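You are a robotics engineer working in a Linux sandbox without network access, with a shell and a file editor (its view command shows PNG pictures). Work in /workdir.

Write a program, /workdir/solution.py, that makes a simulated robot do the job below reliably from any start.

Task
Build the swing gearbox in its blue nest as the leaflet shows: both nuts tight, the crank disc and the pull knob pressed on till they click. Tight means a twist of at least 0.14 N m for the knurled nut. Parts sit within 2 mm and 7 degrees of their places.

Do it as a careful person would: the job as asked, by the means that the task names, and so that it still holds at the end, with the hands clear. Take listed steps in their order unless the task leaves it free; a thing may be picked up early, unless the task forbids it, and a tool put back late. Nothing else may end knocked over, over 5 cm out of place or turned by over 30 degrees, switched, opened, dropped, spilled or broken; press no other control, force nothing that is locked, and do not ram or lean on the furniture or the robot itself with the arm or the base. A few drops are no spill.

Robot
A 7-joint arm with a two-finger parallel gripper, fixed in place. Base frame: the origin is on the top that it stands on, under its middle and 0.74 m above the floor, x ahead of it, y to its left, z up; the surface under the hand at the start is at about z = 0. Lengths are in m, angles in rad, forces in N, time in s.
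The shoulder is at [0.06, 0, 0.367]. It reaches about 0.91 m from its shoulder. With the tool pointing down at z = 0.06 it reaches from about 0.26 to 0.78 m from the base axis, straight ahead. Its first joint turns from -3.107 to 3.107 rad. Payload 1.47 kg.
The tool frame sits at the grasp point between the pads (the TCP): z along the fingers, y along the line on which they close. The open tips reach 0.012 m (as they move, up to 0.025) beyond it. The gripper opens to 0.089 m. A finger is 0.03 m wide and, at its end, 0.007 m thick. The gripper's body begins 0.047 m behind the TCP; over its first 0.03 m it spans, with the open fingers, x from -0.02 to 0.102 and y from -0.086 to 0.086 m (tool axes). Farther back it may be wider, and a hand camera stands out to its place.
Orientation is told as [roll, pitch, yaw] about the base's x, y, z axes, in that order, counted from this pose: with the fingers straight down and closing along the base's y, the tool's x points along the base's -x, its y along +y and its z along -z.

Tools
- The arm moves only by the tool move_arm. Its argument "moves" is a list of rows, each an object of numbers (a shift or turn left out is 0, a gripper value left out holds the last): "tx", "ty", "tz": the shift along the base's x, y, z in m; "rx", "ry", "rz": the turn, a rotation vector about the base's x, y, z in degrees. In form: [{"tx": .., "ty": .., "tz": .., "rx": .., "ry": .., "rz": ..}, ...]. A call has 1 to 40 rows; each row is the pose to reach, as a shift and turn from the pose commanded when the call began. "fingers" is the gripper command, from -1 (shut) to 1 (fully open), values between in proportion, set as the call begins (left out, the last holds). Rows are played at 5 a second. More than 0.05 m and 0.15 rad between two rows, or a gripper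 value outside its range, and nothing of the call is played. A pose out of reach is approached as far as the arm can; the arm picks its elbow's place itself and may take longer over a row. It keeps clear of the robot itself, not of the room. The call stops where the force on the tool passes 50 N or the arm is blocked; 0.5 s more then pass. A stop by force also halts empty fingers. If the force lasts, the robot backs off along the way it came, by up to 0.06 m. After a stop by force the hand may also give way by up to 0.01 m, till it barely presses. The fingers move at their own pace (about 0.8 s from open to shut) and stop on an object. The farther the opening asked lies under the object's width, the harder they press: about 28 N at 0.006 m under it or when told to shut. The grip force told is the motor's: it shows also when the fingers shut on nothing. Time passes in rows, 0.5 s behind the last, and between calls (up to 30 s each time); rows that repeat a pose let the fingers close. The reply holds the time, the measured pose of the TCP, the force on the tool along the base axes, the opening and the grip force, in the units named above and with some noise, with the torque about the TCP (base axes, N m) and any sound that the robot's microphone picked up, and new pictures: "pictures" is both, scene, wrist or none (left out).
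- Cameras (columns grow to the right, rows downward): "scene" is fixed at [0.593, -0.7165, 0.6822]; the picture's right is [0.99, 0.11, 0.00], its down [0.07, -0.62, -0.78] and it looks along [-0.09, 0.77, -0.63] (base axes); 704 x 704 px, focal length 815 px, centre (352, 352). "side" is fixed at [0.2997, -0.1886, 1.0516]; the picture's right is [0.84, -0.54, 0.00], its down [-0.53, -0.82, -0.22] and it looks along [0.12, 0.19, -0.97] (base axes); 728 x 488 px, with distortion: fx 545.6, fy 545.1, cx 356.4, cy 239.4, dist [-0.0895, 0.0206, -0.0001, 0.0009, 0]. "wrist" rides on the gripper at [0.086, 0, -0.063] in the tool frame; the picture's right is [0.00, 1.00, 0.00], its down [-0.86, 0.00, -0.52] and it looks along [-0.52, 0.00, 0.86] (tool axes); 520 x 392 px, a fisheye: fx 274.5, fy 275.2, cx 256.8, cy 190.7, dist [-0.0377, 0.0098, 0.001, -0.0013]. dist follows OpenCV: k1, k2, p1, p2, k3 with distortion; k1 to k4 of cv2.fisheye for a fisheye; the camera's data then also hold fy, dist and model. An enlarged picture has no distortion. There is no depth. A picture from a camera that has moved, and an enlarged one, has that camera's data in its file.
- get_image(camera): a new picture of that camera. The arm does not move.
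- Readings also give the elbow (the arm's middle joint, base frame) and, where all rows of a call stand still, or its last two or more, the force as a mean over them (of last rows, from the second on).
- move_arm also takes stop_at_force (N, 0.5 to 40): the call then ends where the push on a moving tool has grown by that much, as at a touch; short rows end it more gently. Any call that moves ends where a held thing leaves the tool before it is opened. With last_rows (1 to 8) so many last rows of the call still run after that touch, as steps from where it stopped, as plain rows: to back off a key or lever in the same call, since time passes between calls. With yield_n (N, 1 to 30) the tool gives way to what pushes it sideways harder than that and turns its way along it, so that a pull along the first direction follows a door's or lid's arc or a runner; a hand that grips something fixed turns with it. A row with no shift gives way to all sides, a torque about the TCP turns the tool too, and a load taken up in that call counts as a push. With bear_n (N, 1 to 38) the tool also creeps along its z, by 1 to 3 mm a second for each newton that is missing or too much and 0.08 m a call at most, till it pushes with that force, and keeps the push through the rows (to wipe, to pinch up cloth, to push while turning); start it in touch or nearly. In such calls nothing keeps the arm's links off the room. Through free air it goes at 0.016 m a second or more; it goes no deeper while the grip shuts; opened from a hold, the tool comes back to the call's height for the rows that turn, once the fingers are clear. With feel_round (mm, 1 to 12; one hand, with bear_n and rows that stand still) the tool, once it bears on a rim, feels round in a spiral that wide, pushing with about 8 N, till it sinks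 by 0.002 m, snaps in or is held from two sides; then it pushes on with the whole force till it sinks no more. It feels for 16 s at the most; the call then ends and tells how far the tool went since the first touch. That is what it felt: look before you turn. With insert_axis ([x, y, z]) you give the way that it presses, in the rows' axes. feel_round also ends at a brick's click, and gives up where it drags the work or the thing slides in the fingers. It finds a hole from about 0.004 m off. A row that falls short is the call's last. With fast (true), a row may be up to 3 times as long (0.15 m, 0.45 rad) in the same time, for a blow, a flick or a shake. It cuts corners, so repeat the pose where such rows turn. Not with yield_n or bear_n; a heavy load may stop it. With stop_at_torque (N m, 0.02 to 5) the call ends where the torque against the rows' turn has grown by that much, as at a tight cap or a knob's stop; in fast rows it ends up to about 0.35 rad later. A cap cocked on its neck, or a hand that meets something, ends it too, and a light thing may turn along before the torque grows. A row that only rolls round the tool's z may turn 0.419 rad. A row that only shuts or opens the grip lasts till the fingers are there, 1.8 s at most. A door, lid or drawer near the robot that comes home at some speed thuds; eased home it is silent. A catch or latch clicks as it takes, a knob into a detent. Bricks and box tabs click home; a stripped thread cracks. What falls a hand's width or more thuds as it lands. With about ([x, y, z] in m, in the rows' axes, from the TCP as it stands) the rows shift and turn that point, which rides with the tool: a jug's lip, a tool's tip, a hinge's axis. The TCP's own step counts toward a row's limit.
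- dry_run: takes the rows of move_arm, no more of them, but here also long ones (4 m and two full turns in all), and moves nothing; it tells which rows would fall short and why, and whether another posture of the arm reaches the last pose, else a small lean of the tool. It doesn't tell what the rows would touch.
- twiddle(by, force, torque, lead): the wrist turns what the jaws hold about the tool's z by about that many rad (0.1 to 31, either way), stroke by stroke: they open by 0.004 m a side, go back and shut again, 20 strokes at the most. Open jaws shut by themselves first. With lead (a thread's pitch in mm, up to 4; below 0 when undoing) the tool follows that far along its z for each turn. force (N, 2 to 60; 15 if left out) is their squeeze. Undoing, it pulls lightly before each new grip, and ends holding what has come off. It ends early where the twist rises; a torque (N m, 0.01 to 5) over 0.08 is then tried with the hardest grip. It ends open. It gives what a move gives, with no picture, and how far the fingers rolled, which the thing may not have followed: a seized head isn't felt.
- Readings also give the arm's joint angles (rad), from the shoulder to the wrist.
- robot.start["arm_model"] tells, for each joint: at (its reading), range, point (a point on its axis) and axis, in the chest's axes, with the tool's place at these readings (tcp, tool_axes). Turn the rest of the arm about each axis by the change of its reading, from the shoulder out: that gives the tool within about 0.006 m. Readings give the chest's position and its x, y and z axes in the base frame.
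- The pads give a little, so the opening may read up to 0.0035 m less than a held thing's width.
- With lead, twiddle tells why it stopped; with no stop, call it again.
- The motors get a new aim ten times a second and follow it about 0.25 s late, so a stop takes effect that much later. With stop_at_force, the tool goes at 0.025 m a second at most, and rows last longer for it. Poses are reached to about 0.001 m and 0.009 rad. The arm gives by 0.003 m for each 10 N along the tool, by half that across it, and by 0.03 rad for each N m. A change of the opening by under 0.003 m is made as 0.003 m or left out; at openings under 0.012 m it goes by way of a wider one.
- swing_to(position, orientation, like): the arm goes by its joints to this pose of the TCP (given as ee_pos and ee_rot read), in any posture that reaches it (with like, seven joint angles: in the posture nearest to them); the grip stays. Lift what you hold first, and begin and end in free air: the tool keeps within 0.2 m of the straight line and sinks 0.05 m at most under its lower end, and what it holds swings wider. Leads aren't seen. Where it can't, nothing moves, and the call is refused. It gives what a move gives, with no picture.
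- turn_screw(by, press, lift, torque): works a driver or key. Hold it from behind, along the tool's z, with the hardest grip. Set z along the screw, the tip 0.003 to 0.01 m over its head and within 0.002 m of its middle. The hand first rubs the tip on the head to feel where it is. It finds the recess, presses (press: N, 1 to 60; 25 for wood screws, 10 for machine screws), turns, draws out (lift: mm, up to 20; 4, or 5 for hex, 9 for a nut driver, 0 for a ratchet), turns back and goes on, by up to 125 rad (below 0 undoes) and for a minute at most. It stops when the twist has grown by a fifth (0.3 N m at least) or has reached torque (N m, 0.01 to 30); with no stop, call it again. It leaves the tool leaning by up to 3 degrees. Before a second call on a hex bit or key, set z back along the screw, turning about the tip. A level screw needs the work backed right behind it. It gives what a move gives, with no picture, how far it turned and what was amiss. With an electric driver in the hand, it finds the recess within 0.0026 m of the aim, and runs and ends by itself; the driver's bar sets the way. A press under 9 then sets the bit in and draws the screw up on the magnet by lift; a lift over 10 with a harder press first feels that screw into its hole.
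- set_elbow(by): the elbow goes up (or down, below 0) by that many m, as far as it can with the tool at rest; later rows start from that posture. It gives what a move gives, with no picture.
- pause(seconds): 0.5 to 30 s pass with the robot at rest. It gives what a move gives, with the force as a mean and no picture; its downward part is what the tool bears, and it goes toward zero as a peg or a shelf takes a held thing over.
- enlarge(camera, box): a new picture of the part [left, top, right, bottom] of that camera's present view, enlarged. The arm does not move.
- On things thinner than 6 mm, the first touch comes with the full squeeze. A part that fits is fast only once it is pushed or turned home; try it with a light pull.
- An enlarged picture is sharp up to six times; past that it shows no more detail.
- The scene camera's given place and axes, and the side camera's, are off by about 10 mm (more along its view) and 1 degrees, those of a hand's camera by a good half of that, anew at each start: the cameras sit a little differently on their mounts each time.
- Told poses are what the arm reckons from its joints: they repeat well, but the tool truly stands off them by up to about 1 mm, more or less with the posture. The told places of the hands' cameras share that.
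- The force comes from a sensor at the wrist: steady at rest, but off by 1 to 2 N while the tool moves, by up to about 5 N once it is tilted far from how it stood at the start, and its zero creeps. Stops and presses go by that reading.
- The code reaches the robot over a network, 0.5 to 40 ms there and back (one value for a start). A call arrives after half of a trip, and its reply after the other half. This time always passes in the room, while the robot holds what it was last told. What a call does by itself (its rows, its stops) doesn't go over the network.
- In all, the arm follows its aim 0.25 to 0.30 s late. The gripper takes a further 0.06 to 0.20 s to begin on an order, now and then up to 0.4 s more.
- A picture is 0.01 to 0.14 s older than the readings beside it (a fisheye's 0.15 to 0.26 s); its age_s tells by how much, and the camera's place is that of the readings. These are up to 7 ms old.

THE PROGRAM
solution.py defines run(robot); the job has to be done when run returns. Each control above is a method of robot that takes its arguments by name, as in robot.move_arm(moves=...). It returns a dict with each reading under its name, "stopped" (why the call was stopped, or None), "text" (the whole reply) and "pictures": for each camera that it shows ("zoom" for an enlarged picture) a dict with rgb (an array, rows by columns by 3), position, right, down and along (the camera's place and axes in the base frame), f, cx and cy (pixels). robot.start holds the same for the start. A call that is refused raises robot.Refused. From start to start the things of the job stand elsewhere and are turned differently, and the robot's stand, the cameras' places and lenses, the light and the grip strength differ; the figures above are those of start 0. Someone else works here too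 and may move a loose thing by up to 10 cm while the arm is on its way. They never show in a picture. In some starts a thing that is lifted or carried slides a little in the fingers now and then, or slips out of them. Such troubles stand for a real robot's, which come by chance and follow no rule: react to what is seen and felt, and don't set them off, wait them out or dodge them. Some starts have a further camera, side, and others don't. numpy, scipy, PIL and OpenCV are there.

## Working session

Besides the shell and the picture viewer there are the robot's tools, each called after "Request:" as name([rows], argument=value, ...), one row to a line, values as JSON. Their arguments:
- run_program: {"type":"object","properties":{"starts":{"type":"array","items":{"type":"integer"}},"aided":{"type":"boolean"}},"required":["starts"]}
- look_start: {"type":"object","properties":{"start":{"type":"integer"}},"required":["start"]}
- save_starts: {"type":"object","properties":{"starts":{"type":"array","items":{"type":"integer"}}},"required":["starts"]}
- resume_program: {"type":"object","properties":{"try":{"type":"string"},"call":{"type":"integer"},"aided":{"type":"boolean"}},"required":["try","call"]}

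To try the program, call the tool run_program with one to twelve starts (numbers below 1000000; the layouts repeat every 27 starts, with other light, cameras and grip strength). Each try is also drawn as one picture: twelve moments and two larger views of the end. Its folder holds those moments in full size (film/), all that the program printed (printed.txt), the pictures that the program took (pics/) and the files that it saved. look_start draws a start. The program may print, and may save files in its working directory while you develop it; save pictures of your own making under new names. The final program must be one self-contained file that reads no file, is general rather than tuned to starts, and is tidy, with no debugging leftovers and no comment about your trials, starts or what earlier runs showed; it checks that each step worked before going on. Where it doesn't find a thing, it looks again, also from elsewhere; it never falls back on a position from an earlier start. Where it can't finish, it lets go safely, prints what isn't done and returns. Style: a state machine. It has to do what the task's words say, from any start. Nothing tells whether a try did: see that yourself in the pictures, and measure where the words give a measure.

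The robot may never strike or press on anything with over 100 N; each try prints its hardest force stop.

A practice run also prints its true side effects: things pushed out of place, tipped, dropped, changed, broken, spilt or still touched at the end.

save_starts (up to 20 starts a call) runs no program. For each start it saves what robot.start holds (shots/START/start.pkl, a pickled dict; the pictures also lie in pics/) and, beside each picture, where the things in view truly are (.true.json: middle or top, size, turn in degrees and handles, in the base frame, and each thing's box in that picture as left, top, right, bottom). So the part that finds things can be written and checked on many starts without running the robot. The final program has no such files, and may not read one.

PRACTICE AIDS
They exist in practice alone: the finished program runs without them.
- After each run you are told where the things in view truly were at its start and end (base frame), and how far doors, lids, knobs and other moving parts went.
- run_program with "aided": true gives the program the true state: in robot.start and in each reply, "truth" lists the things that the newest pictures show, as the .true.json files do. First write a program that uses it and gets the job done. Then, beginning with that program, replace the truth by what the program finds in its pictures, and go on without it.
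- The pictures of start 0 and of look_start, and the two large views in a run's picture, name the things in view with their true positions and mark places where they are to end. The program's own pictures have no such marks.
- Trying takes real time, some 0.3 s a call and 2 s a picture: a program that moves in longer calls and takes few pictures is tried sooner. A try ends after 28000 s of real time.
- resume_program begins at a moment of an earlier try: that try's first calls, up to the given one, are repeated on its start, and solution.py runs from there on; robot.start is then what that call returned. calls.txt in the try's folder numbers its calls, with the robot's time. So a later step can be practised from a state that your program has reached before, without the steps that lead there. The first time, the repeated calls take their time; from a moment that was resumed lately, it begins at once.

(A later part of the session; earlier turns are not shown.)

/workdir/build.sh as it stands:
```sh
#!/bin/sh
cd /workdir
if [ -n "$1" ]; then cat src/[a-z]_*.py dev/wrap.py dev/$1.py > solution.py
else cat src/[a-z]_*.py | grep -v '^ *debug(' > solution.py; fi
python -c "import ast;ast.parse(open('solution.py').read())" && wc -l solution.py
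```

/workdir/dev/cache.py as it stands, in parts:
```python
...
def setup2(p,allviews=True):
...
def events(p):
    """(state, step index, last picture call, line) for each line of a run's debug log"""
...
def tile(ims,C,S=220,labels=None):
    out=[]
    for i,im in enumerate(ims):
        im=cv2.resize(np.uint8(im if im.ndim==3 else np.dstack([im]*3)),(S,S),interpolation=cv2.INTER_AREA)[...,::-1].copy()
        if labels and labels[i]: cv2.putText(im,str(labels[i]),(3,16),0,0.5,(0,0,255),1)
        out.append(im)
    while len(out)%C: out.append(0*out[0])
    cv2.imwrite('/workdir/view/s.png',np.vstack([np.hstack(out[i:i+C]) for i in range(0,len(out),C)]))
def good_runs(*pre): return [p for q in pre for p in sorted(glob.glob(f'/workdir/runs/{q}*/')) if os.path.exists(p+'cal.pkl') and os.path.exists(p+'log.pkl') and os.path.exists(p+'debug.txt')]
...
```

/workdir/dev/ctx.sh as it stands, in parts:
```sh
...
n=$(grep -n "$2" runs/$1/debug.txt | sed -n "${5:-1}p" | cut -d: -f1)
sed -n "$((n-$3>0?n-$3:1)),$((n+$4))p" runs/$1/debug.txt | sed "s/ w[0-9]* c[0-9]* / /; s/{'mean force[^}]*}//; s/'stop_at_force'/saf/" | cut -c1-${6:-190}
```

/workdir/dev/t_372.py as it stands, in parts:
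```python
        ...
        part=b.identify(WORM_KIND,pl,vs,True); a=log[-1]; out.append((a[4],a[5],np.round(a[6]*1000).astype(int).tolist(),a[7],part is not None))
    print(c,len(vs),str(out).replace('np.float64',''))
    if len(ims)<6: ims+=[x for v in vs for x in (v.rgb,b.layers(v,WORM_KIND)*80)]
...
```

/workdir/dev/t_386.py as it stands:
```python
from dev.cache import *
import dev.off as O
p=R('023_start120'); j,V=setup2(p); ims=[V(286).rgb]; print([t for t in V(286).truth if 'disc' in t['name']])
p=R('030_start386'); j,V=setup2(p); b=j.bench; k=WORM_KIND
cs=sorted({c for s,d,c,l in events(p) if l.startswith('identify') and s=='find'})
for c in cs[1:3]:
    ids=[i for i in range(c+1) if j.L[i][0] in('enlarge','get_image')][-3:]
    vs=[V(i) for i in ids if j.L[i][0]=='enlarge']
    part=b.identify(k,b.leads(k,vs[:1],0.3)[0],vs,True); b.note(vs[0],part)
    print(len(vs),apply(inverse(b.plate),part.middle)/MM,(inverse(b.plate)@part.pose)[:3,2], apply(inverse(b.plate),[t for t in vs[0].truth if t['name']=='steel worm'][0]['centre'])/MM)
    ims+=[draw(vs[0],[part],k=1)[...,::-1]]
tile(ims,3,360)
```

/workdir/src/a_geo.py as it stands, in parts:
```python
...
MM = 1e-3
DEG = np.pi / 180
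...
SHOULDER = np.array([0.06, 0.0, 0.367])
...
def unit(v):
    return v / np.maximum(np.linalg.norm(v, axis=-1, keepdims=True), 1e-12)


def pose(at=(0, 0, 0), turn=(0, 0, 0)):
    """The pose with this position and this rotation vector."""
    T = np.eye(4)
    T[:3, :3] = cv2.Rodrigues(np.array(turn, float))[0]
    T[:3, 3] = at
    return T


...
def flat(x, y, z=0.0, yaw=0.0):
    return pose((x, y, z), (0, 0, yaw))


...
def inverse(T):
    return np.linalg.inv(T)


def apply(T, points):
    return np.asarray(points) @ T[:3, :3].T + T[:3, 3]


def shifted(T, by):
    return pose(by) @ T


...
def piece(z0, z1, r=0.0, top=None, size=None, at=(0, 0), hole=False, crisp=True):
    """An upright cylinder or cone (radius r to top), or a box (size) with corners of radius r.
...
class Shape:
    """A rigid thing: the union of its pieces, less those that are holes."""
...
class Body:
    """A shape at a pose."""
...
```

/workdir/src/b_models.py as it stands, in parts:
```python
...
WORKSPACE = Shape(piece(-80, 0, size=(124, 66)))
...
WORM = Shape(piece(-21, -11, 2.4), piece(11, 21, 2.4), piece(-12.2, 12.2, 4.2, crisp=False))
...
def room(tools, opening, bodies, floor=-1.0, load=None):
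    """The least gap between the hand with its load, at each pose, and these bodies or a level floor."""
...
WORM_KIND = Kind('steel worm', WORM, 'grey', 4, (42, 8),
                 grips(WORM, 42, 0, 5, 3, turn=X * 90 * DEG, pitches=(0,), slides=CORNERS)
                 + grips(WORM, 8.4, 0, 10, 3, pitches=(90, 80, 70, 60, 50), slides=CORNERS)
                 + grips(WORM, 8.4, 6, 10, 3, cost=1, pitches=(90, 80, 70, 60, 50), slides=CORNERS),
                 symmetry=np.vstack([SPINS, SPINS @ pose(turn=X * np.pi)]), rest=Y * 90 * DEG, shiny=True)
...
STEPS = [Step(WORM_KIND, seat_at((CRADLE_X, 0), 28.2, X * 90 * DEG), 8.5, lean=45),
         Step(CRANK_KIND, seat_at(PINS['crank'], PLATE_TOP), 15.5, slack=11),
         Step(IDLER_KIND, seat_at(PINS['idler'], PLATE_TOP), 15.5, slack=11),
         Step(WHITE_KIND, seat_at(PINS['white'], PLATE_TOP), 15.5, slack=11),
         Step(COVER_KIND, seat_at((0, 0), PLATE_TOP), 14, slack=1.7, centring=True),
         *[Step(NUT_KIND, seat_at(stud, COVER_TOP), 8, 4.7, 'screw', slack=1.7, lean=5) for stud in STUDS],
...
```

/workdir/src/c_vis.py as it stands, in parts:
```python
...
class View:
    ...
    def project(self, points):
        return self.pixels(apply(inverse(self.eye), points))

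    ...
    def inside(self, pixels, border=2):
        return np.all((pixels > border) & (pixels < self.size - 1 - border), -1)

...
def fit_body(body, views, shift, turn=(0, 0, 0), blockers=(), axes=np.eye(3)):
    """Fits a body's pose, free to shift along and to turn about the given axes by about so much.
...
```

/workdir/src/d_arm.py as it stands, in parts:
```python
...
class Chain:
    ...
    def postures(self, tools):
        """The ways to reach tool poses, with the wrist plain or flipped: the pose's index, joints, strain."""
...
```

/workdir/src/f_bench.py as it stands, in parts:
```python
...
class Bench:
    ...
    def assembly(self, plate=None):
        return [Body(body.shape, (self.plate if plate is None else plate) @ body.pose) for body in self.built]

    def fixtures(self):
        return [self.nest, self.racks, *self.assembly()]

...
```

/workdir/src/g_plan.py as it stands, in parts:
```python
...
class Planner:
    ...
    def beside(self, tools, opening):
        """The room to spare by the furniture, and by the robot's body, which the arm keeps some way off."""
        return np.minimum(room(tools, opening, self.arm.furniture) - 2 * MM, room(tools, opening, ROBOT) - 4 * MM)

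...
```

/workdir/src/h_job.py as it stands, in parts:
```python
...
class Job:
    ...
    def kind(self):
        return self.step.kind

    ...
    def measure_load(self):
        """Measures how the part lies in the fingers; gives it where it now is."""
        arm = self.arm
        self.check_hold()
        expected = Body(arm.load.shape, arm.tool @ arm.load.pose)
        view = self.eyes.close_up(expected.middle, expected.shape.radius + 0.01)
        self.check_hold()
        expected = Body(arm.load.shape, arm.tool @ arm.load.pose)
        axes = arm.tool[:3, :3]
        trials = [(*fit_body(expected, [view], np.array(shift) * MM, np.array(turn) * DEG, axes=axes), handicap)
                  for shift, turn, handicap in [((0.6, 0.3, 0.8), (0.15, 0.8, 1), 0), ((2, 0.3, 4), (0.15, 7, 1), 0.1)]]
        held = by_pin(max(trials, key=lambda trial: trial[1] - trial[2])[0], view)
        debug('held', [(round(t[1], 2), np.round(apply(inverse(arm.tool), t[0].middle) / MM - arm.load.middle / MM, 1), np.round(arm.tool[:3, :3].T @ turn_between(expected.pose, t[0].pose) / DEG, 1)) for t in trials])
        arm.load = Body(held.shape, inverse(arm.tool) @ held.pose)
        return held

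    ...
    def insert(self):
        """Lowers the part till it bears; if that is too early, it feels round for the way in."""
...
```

View /workdir/view/s.png

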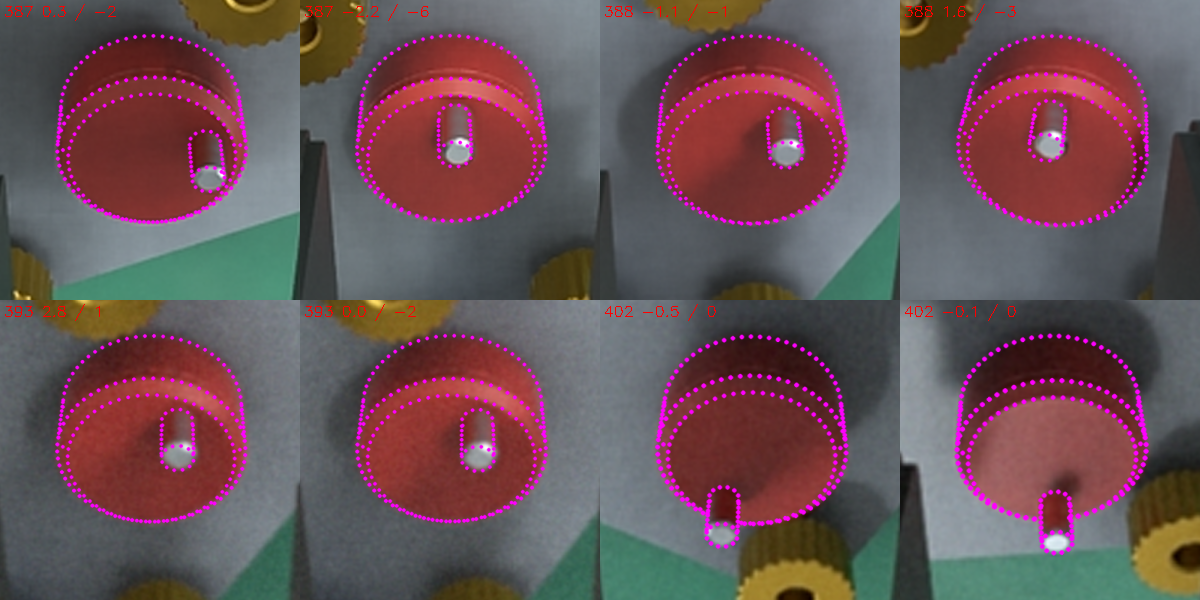

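```bash
cd /workdir && sed -i 's/cs\[1:3\]/cs[1:2]/' dev/t_386.py && cat >> dev/t_386.py <<'E'
j.arm.floor=0.04
for g in WORM_KIND.grips:
    goals=part.pose@k.symmetry@g.tool; ok=-goals[:,2,2]>np.cos(47*DEG)
    r=[room(goals[ok],g.width+s*MM,b.fixtures()).max()*1000 for s in (0,4,9)]
    if max(r)>-1.5: print(g.width,round(g.pitch/DEG),apply(inverse(g.tool),g.middle)*1000,np.round(r,1))
E
./py -m dev.t_386; grep -B6 -A3 "TROUBLE stopped" runs/030_start386/debug.txt | cut -c1-200
```

```text
[{'name': 'crank disc', 'centre': [0.26, -0.274, 0.049], 'size': [0.025, 0.025, 0.018], 'yaw': -80.0, 'tilt': 1, 'foot_top_z': [0.04, 0.059]}]
3 [-32.72  -6.19  17.82] [-0.04  1.   -0.04] [-33.36  -6.01  19.15]
0.042 0 [12.8  -0.   20.77] [-0.4 -0.   0.6]
0.042 0 [12.8  -0.   22.12] [0.9 1.3 1.9]
0.042 0 [11.   -0.   20.77] [-0.6 -0.2  0.5]
0.042 0 [11.   -0.   22.12] [-0.4  1.   1.8]
0.042 0 [ 6.   -0.   20.77] [-2.3 -0.5  0.1]
0.042 0 [ 6.   -0.   22.12] [-2.2 -0.5  1.5]
0.042 0 [ 0.   -0.   20.77] [-2.5 -0.9 -0.3]
0.042 0 [ 0.   -0.   22.12] [-2.4 -0.6  1.1]
0.042 0 [-6.   -0.   20.77] [-2.3 -0.5  0.1]
0.042 0 [-6.   -0.   22.12] [-2.2 -0.5  1.5]
0.042 0 [-11.    -0.    20.77] [-0.6 -0.2  0.5]
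0.042 0 [-11.    -0.    22.12] [-0.4  1.   1.8]
0.042 0 [-12.8   -0.    20.77] [-0.4 -0.   0.6]
0.042 0 [-12.8   -0.    22.12] [0.9 1.3 1.9]
0.008400000000000001 70 [-11.     0.    23.24] [-3.3 -2.7 -1.4]
0.008400000000000001 70 [11.    0.   23.24] [-3.3 -2.7 -1.4]
  #27 swing  t39.5 w55 c8 p[0.2617, -0.2058, 0.0917] r[0.14 0.14 3.  ] F[0.3, -0.2, 0.0] o0.042 g27.6    dq 0.03
  #28 swing  t40.9 w56 c8 p[0.2354, -0.1489, 0.0922] r[0.13 0.14 2.77] F[0.1, -0.4, 0.2] o0.042 g27.5    dq 0.02
  #29 swing  t42.4 w58 c8 p[0.1893, -0.0816, 0.0909] r[0.12 0.09 2.55] F[-0.1, -0.3, -0.2] o0.042 g27.3    dq 0.20
  REFUSED swing_to it found no way there; nothing moved
  #31 swing  t44.3 w60 c8 p[0.2322, -0.1521, 0.102] r[0.27 0.31 2.05] F[0.3, -0.2, 0.1] o0.042 g27.8    dq 0.03
  #32 swing  t46.8 w63 c8 p[0.2088, -0.0879, 0.0826] r[0.03 0.51 1.5 ] F[-0.1, -0.2, -0.1] o0.0344 g0.0  the held thing left the tool; the commanded pose is now the measured one  dq 0.01
TROUBLE stopped on the way: the held thing left the tool; the commanded pose is now the measured one
STATE recover
  #33 move_1 {'fingers': 0.124} t48.0 w64 c8 p[0.2088, -0.0879, 0.0826] r[0.03 0.51 1.5 ] F[0.0, -0.2, 0.1] o0.0504 g0.1 {'mean force': [0.01, -0.21, 0.0]}  
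  #34 move_3  t49.1 w65 c8 p[0.2091, -0.0881, 0.1183] r[0.03 0.51 1.5 ] F[0.2, -0.2, 0.0] o0.0504 g0.1   
```

View /workdir/view/s.png

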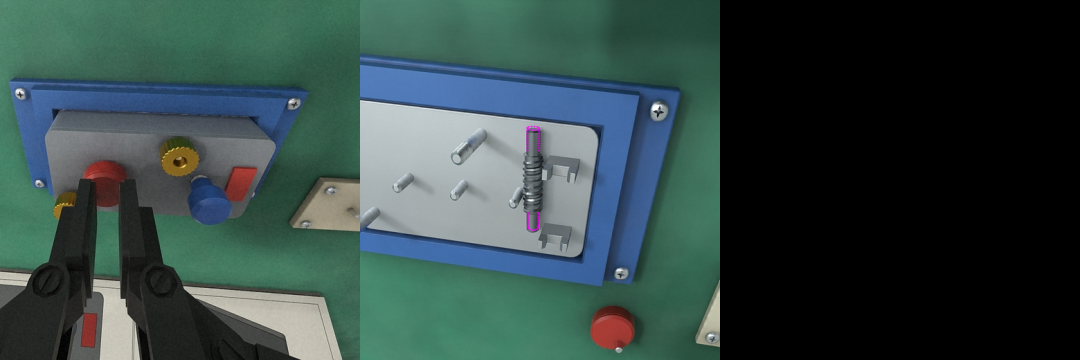

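```bash
cd /workdir && cat > dev/t_386b.py <<'E'
from dev.cache import *
import dev.off as O
p=R('030_start386'); j,V=setup2(p); b=j.bench; k=WORM_KIND; j.arm.floor=0.04; j.arm.work=[Body(WORKSPACE,shifted(b.nest.pose,0.05*Z))]
part=Body(WORM,b.plate@pose(np.array([-33,-6.1,18.4])*MM,X*90*DEG))
for g in WORM_KIND.grips:
    goals=part.pose@k.symmetry@g.tool; ok=-goals[:,2,2]>np.cos(47*DEG); goals=goals[ok]
    r=np.min([room(goals,g.width+s*MM,b.fixtures())*1000 for s in (0,9)],0)
    for T,ri in zip(goals,r):
        if ri>-0.6:
            idx,q,st=j.arm.chain.postures([T])
            print(g.width,apply(inverse(g.tool),g.middle)*1000,'gap',round(ri,1),'dir',(inverse(b.plate)@T)[:3,2],'x',(inverse(b.plate)@T)[0,0].round(1),'beside',j.planner.beside([T],0.051)*1000,st)
print(apply(inverse(b.plate),SHOULDER))
E
./py -m dev.t_386b; grep identify runs/030_start386/debug.txt | cut -c58-140 | sed -n 3,14p
```

```text
0.042 [12.8  -0.   22.12] gap 0.7 dir [-0. -0. -1.] x -1.0 beside [-12.29] [0.31 0.31]
0.042 [12.8  -0.   22.12] gap 0.4 dir [ 0.17 -0.   -0.98] x -1.0 beside [-11.53] [3.14 0.6  0.46]
0.042 [12.8  -0.   22.12] gap -0.3 dir [ 0.34 -0.   -0.94] x -0.9 beside [-10.51] [3.1  0.84 1.07]
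0.042 [11.   -0.   22.12] gap 0.7 dir [-0. -0. -1.] x -1.0 beside [-12.4] [0.31 0.31]
0.042 [11.   -0.   22.12] gap -0.6 dir [ 0.17 -0.   -0.98] x -1.0 beside [-11.4] [3.15 0.6  0.46]
0.042 [-11.    -0.    22.12] gap 0.7 dir [-0.  0. -1.] x 1.0 beside [-12.4] [0.31 0.31]
0.042 [-11.    -0.    22.12] gap -0.6 dir [ 0.17 -0.   -0.98] x 1.0 beside [-11.4] [3.44 0.6  0.49]
0.042 [-12.8   -0.    22.12] gap 0.7 dir [-0.  0. -1.] x 1.0 beside [-12.29] [0.31 0.31]
0.042 [-12.8   -0.    22.12] gap 0.4 dir [ 0.17 -0.   -0.98] x 1.0 beside [-11.53] [3.4  0.6  0.49]
0.042 [-12.8   -0.    22.12] gap -0.3 dir [ 0.34  0.   -0.94] x 0.9 beside [-10.51] [3.46 1.07]
[-0.13 -0.16  0.37]
.75]] 7 0.65 0.75 [ 0.201 -0.11   0.018] 2
6]] 7 0.18 0.0 [ 0.149 -0.075  0.004] 0
.16]] 7 0.39 0.15 [ 0.199 -0.105  0.018] 0
.73]] 7 0.62 0.75 [ 0.201 -0.11   0.017] 0
]] 7 0.21 0.0 [ 0.149 -0.08   0.005] 0
.12]] 7 0.49 0.12 [ 0.199 -0.11   0.02 ] 15
.73]] 7 0.59 0.72 [ 0.201 -0.11   0.018] 0
.78]] 7 0.62 0.77 [ 0.201 -0.11   0.018] 0
]] 7 0.23 0.0 [ 0.15  -0.076  0.004] 0
.15]] 7 0.39 0.13 [ 0.199 -0.105  0.018] 0
.74]] 7 0.61 0.74 [ 0.201 -0.11   0.018] 0
.73]] 7 0.61 0.74 [ 0.201 -0.109  0.017] 0
```

```bash
cd /workdir && f() { sed 's/ w[0-9]* c[0-9]*//; s/{.mean.*//; s/np.float64//g; s/array//g' | grep -v "STATE\|enlarge" | cut -c1-200; }; grep -B12 -A14 "askew" runs/030_start385/debug.txt | f; echo ------; grep -B12 -A2 "did not close" runs/030_start388/debug.txt | f; grep -A30 "did not close" runs/030_start388/debug.txt | grep identify | f; echo -----; grep -B10 -A1 "did not get" runs/030_start389/debug.txt | f
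```

```text
identify steel worm [[0.56, 0.48], [0.64, 0.66], [0.65, 0.68]] 4 0.64 0.66 [ 0.222 -0.315  0.008] 19
  #22 move_1  t29.1 p[0.2347, -0.3137, 0.0749] r[-0.19 -0.18 -1.73] F[-0.3, -0.3, -0.2] o0.0176 g0.1   
  #23 move_9 {'stop_at_force': 3.5} t31.5 p[0.2248, -0.3221, 0.0332] r[-0.19 -0.18 -1.73] F[-0.3, -0.2, -0.2] o0.0176 g0.0   
  #24 move_1 {'fingers': -0.991} t32.7 p[0.2251, -0.3222, 0.0331] r[-0.19 -0.18 -1.73] F[-0.3, -0.1, -0.1] o0.0086 g27.9 
  #25 move_4 {'stop_at_force': 12} t35.0 p[0.2246, -0.3219, 0.0783] r[-0.19 -0.18 -1.73] F[-0.5, -0.1, -0.2] o0.0086 g27.8   
  #26 swing  t36.7 p[0.2243, -0.2492, 0.0962] r[-0.19 -0.31 -2.47] F[-0.3, -0.2, 0.1] o0.0086 g28.2    dq 0.07
  #27 swing  t38.3 p[0.2079, -0.1731, 0.0843] r[-0.   -0.53  3.05] F[-0.3, 0.3, 0.5] o0.0086 g28.3    dq 0.06
held [((0.65), ([-0.2, -0.2, -1.5]), ([-0. , -0.1, -0.3])), ((0.75), ([ 4.6, -0.4, -7.3]), ([-0. ,  2.2, -0.2]))]
TROUBLE the steel worm lies askew in the fingers
held [((0.76), ([ 0.2, -0.1, -0.2]), ([0. , 0. , 0.1])), ((0.89), ([ 4.4,  0.1, -4.6]), ([0. , 0.9, 0.3]))]
  #31 swing  t41.6 p[0.2123, -0.2739, 0.0939] r[ 0.03 -0.56  2.55] F[-0.2, 0.5, 1.2] o0.0086 g27.5    dq 0.03
  #32 swing  t42.8 p[0.18, -0.3678, 0.074] r[ 0.   -0.58  2.09] F[-0.1, 0.6, 1.1] o0.0086 g28.7    dq 0.03
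  #33 move_8 {'stop_at_force': 3.5} t45.8 p[0.1806, -0.3684, 0.0357] r[ 0.   -0.58  2.09] F[0.2, 0.6, 1.5] o0.0086 g28.1   
  #34 move_5 {'stop_at_force': 3.5} t47.3 p[0.1806, -0.3688, 0.0291] r[ 0.   -0.58  2.09] F[0.0, 0.6, 2.0] o0.0086 g28.4  stopped in row 5: the force on the tool changed by as much as was asked; the c
  #35 move_1 {'fingers': -0.627} t48.3 p[0.18, -0.368, 0.0294] r[-0.   -0.57  2.1 ] F[0.1, 0.2, 1.9] o0.0169 g0.1 
  #36 move_5  t49.9 p[0.1943, -0.3929, 0.0742] r[-0.   -0.57  2.1 ] F[0.1, 0.3, 1.3] o0.0169 g0.0   
  #37 swing  t51.6 p[0.1504, -0.346, 0.1264] r[-0.    0.    2.44] F[0.2, 0.1, -0.3] o0.0169 g0.2    dq 0.01
------
identify white gear [[0.57, 1.0], [0.58, 1.0]] 2 0.57 1.0 [0.364 0.175 0.019] 0
  #89 move_1 {'fingers': -0.596} t104.6 p[0.3573, 0.222, 0.1384] r[-0.    0.    1.74] F[-0.2, -0.2, -0.2] o0.017 g0.2 
  #90 swing  t106.5 p[0.3649, 0.1719, 0.0709] r[-0.   -0.05  1.74] F[-0.1, -0.1, 0.1] o0.017 g0.2    dq 0.01
grip 0.009000000000000001 3 1.84 3.59 [ 0.56   0.553 -0.145  2.134 -2.854 -0.461 -1.553]
identify white gear [[0.58, 0.91], [0.59, 0.91]] 2 0.58 0.91 [0.364 0.175 0.019] 0
  #93 move_1  t108.6 p[0.3649, 0.1715, 0.0727] r[-0.   -0.06  1.74] F[-0.3, -0.4, -0.6] o0.017 g0.0   
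  #94 move_6 {'stop_at_force': 3.5} t110.3 p[0.365, 0.1729, 0.0471] r[-0.   -0.06  1.74] F[-0.1, 0.0, 0.0] o0.017 g0.0   
  #95 move_1 {'fingers': -0.978} t112.0 p[0.3649, 0.1729, 0.0471] r[-0.   -0.06  1.74] F[-0.1, -0.1, 0.0] o0.0 g22.3 
TROUBLE the fingers did not close on the white gear
  #96 move_1 {'fingers': -0.618} t113.1 p[0.3649, 0.1729, 0.0471] r[-0.   -0.06  1.74] F[-0.2, -0.1, 0.1] o0.0167 g0.2 
identify white gear [[0.62, 0.99], [0.23, 0.78], [0.25, 0.77]] 58 0.62 0.99 [0.36  0.228 0.019] 0
identify white gear [[0.62, 0.93], [0.21, 0.69], [0.21, 0.74]] 58 0.62 0.93 [0.359 0.228 0.019] 0
-----
  #21 swing  t25.0 p[0.11, -0.3421, 0.0999] r[ 0.24 -0.05 -2.8 ] F[-0.2, -0.2, 0.1] o0.018 g0.0    dq 0.08
  #22 swing  t26.3 p[0.1275, -0.3175, 0.0863] r[ 0.26  0.12 -2.77] F[0.3, 0.0, -0.4] o0.018 g0.0    dq 0.05
  #23 swing  t27.5 p[0.1328, -0.2636, 0.0759] r[ 0.18  0.32 -2.76] F[0.4, -0.1, 0.0] o0.018 g0.1    dq 0.06
  #24 swing  t28.7 p[0.1177, -0.1888, 0.0741] r[ 0.    0.52 -2.79] F[0.2, -1.0, 0.2] o0.018 g0.0    dq 0.06
grip 0.008400000000000001 60 5.48 18.47 [-2.087  0.551  0.086  2.562 -2.453 -0.517  0.108]
identify steel worm [[0.64, 0.64], [0.67, 0.64], [0.67, 0.64]] 4 0.67 0.64 [ 0.149 -0.178  0.001] 1
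  #27 move_1  t30.8 p[0.1168, -0.1895, 0.074] r[ 0.02  0.54 -2.79] F[0.3, -0.4, 0.0] o0.018 g0.0   
  #28 move_11 {'stop_at_force': 3.5} t33.2 p[0.1335, -0.1835, 0.0432] r[ 0.02  0.54 -2.79] F[0.2, -0.3, 0.3] o0.018 g0.2   
TROUBLE the fingers did not get down round the steel worm
```

```bash
cd /workdir && cat > dev/t_held.py <<'E'
from dev.cache import *
import dev.off as O
ims=[];labs=[]
for p in good_runs('023','025','026','027','030'):
    side=False; j=None; n=0
    for s,d,c,l in events(p):
        if l.startswith('grip'): side=l.startswith('grip 0.0084')
        if l.startswith('held') and d==0 and side and s=='aim':
            if j is None: j,V=setup2(p)
            v=V(c); t=[t for t in v.truth if t['name']=='steel worm']
            print(p[-13:-1],c,re.sub(r'np.float64|array|[()]','',l),t and apply(inverse(v.tool),t[0]['centre'])/MM)
            ims.append(v.rgb); labs.append(p[-4:-1])
tile(ims[-8:],4,260,labs[-8:])
E
./py -m dev.t_held
```

```text
023_start111 29 held [0.73, [1.3, 0.2, 0.8], [-0. ,  0.3,  0.1], 0.74, [1.5, 0.2, 0.5], [-0. ,  1.4,  0.1]] [-11.45  -0.3   23.24]
023_start115 56 held [0.62, [-0.8, -0. , -1.6], [-0. ,  1. , -0.5], 0.68, [ 3.4,  0.3, -5.4], [-0. ,  4.2, -0.7]] [10.07 -0.01 21.99]
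023_start115 59 held [0.58, [ 0.3, -0.4, -0.1], [0. , 0.1, 0.7], 0.75, [ 3.6, -0. ,  0.3], [-0. ,  8.2, -0.5]] [ 9.93 -0.3  21.92]
023_start117 29 held [0.68, [ 0.3,  0.2, -0.8], [ 0. , -0.4,  0.1], 0.71, [ 2.2,  0.2, -2.7], [0. , 0.3, 0.1]] [ 5.07 -0.04 24.91]
023_start117 33 held [0.66, [ 0.3, -0.1, -0.5], [0. , 0.1, 0. ], 0.74, [ 3.2, -0.4, -0.2], [0. , 8.4, 0.9]] [ 4.43 -0.8  24.77]
023_start119 53 held [0.76, [ 0.7,  0.5, -0.7], [-0. ,  0.2,  0.2], 0.77, [ 1.6,  0.5, -1.7], [-0. ,  2.2,  0.2]] [-10.93  -0.14  23.51]
025_start306 28 held [0.67, [ 0.4, -0.4, -1. ], [-0. , -0.7, -0.5], 0.69, [ 1.8, -0.1, -2.6], [-0. , -0.1, -0.4]] [ 4.69 -0.14 25.69]
025_start306 32 held [0.63, [ 0.1, -0.1, -0.3], [-0., -0., -0.], 0.63, [ 0.3, -0. , -0.6], [-0. ,  0.1, -0.1]] [ 4.85  0.38 25.39]
026_start333 28 held [0.61, [ 0.2, -0.4, -0.7], [-0. , -0.2, -0.2], 0.63, [ 1.5, -0.3, -2.3], [-0. ,  0.4, -0.3]] [ 8.07 -0.31 25.23]
027_start358 35 held [0.25, [ 0.2, -0.1, -0. ], [ 0. , -1.1,  0.9], 0.72, [ 3.1,  0.3, -7.9], [-0. ,  5.6, -1.3]] [10.07  0.15 21.42]
027_start360 31 held [0.64, [ 0.5,  0.1, -1.4], [-0. , -0.2, -0.2], 0.73, [ 3. ,  0.1, -4. ], [-0. ,  0.9, -0.1]] [ 5.81 -0.88 24.27]
027_start360 35 held [0.6, [ 0.3, -0.2, -0.7], [-0. ,  0.5, -0.3], 0.67, [ 2.9, -0.2, -3.2], [0. , 1.4, 0. ]] [ 6.09 -1.14 24.76]
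030_start362 38 held [0.66, [ 0. , -0.1,  0.6], [ 0. ,  1.1, -1.2], 0.74, [ 2.2,  0.4, -1.8], [-0. ,  6.5,  0.2]] [-10.86   0.21  23.37]
030_start381 29 held [0.77, [1.1, 0.5, 0.3], [-0. , -0.2,  0.7], 0.77, [1.2, 0.5, 0.2], [-0. , -0.2,  0.7]] [-9.6   0.23 21.01]
030_start385 29 held [0.65, [-0.2, -0.2, -1.5], [-0. , -0.1, -0.3], 0.75, [ 4.6, -0.4, -7.3], [-0. ,  2.2, -0.2]] [10.68  0.11 22.31]
030_start387 28 held [0.55, [ 0. , -0.1, -0.4], [0. , 0.8, 0.2], 0.57, [ 1.1, -0.1, -1.6], [0. , 1.3, 0.2]] [ 7.52 -0.52 25.76]
030_start389 54 held [0.7, [ 0. ,  0. , -0.1], [ 0. ,  1.2, -0.5], 0.74, [ 2.8,  0. , -2.7], [ 0. ,  5.6, -0.5]] [-9.93  0.16 24.41]
```

View /workdir/view/s.png

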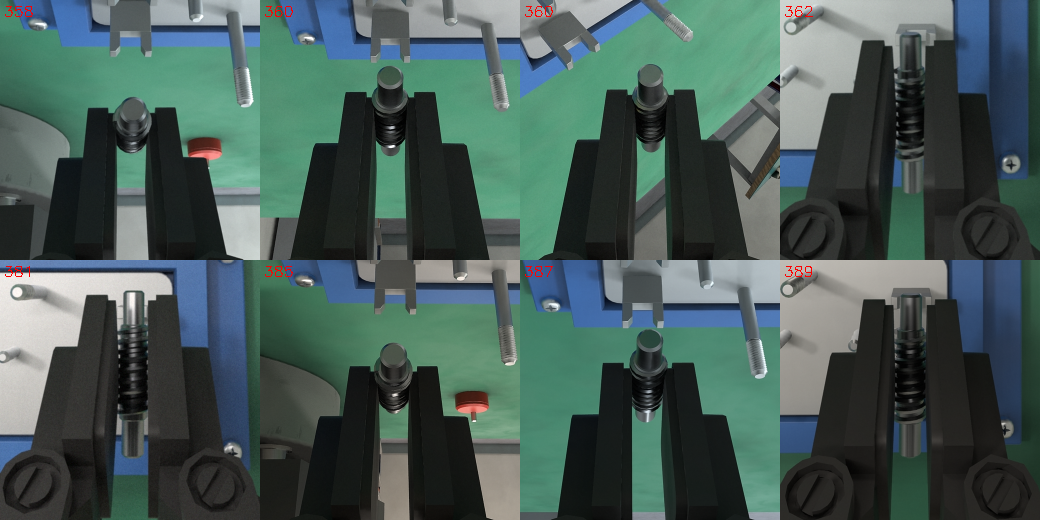

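```bash
cd /workdir && cat > dev/t_held2.py <<'E'
from dev.cache import *
import dev.off as O
from multiprocessing import Pool
def W(r,ch):
    mid=piece(-12.2,12.2,4.2,crisp=False)
    if not ch: return Shape(piece(-21,-11,r),piece(11,21,r),mid)
    return Shape(piece(-21+ch,-11,r),piece(11,21-ch,r),piece(21-ch,21,r,top=r-ch),piece(-21,-21+ch,r-ch,top=r),mid)
VAR=[W(2.4,0),W(2.5,0),W(2.55,0),W(2.5,0.4)]
def one(p):
    out=[]; j=None; side=False
    for s,d,c,l in events(p):
        if l.startswith('grip'): side=l.startswith('grip 0.0084')
        if l.startswith(('held','check')) and d==0:
            if j is None: j,V=setup2(p)
            v=V(c); t=[t for t in v.truth if t['name']=='steel worm']
            if not t or abs(t[0]['foot_top_z'][1]-t[0]['foot_top_z'][0])>0.0125 or not v.inside(v.project(np.array(t[0]['centre'])),60): continue
            t=t[0]; T=flat(*t['centre'],t['yaw']*DEG)@pose(turn=X*90*DEG); row=[]
            for sh in VAR:
                if l[0]=='h': b,su=fit_body(Body(sh,T),[v],np.array((2,0.5,4))*MM,np.array((0.15,7,1))*DEG,axes=v.tool[:3,:3])
                else: b,su=fit_body(Body(sh,T),[v],np.array((1.5,1.5,2))*MM,[1.5*DEG]*3,j.bench.assembly())
                row+=[(b.middle-T[:3,3])@unit(T[:3,3]-v.eye[:3,3])/MM,su]
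            out.append((l[:4]+str(side if l[0]=='h' else ''),row))
    return out
if __name__=='__main__':
    with Pool(2) as Q: res=sum(Q.map(one,good_runs('023','025','026','027','030')),[])
    for k in {r[0] for r in res}:
        E=np.array([r[1] for r in res if r[0]==k]); print(k,len(E)); print(np.percentile(E,[10,50,90],axis=0))
E
time ./py -m dev.t_held2
```

```text
heldFalse 40
[[-2.54  0.74 -3.08  0.72 -8.99  0.72 -3.66  0.57]
 [ 2.57  0.82  0.96  0.79  0.41  0.79  0.74  0.74]
 [ 5.25  0.88  7.38  0.85  7.42  0.85  5.13  0.83]]
heldTrue 13
[[-6.05  0.67 -4.28  0.65 -8.94  0.69 -9.06  0.61]
 [-3.13  0.74 -1.33  0.74 -1.74  0.78 -1.44  0.69]
 [ 0.7   0.76  0.67  0.8   1.26  0.85 -0.45  0.76]]
chec 74
[[-1.01  0.62 -0.69  0.63 -0.63  0.6  -2.13  0.6 ]
 [ 0.51  0.71  0.7   0.7   0.79  0.7  -0.29  0.69]
 [ 2.51  0.78  2.61  0.78  2.7   0.78  1.79  0.76]]
real	0m16.317s
user	0m24.476s
sys	0m3.104s
```

```bash
cd /workdir && cat > /tmp/e.py <<'E'
import sys; sys.path.insert(0,'dev'); from sub import sub
sub('h_job.py',[('''        """Measures how the part lies in the fingers; gives it where it now is."""
''','''        """Measures how the part lies in the fingers, where it may have slid up or down; gives it where it now is."""
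'''),('''        axes = arm.tool[:3, :3]
        trials = [(*fit_body(expected, [view], np.array(shift) * MM, np.array(turn) * DEG, axes=axes), handicap)
                  for shift, turn, handicap in [((0.6, 0.3, 0.8), (0.15, 0.8, 1), 0), ((2, 0.3, 4), (0.15, 7, 1), 0.1)]]
''','''        closing = arm.tool[:3, 1]
        level = unit(np.cross(closing, Z))
        axes = np.column_stack([level, closing, np.cross(level, closing)])
        stayed, slid = ((0.6, 0.3, 0.8), (0.15, 0.8, 1), 0), ((0.4 if self.kind.shiny else 2, 0.3, 4), (0.15, 7, 1), 0.1)
        trials = [(*fit_body(expected, [view], np.array(shift) * MM, np.array(turn) * DEG, axes=axes), handicap)
                  for shift, turn, handicap in (stayed, slid)]
''')])
sub('h_job.py',[('''        stayed, slid = ((0.6, 0.3, 0.8), (0.15, 0.8, 1), 0), ((0.4 if self.kind.shiny else 2, 0.3, 4), (0.15, 7, 1), 0.1)
''','''        stayed = (0.6, 0.3, 0.8), (0.15, 0.8, 1), 0
        slid = (0.4 if self.kind.shiny else 2, 0.3, 4), (0.15, 7, 1), 0.1
''')])
E
python /tmp/e.py; cat > dev/t_slide.py <<'E'
from dev.cache import *
TN={k.name:n for n,k in KN.items()}
for p in good_runs('019','022','023','025','026','027','030'):
    for s,d,c,l in events(p):
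        if l.startswith('held') and s=='aim':
            x=[float(a) for a in re.findall(r'-?\d+\.\d*',l.replace('float64',''))]
            if x[7]-0.1>x[0]: print(p[-13:-1],c,STEPS[d].kind.name[:9],x[0],x[7],x[8:11],x[12])
E
./py -m dev.t_slide
```

```text
/022_start14 55 steel wor 0.7 0.83 [-1.8, -0.4, 3.3] 0.3
023_start115 59 steel wor 0.58 0.75 [3.6, -0.0, 0.3] 8.2
023_start130 138 cover 0.23 0.82 [0.4, 0.3, 5.8] -0.7
026_start324 27 steel wor 0.71 0.81 [4.7, -0.0, -2.2] -0.1
026_start326 27 steel wor 0.72 0.91 [0.7, -0.0, 2.7] -0.0
026_start329 332 yellow id 0.53 0.64 [-2.2, -0.0, 1.2] 1.1
027_start351 27 steel wor 0.73 0.86 [1.1, 0.0, 1.6] -0.1
027_start358 35 steel wor 0.25 0.72 [3.1, 0.3, -7.9] 5.6
```

```bash
cd /workdir && ./build.sh r3
```

```text
2025 solution.py
```

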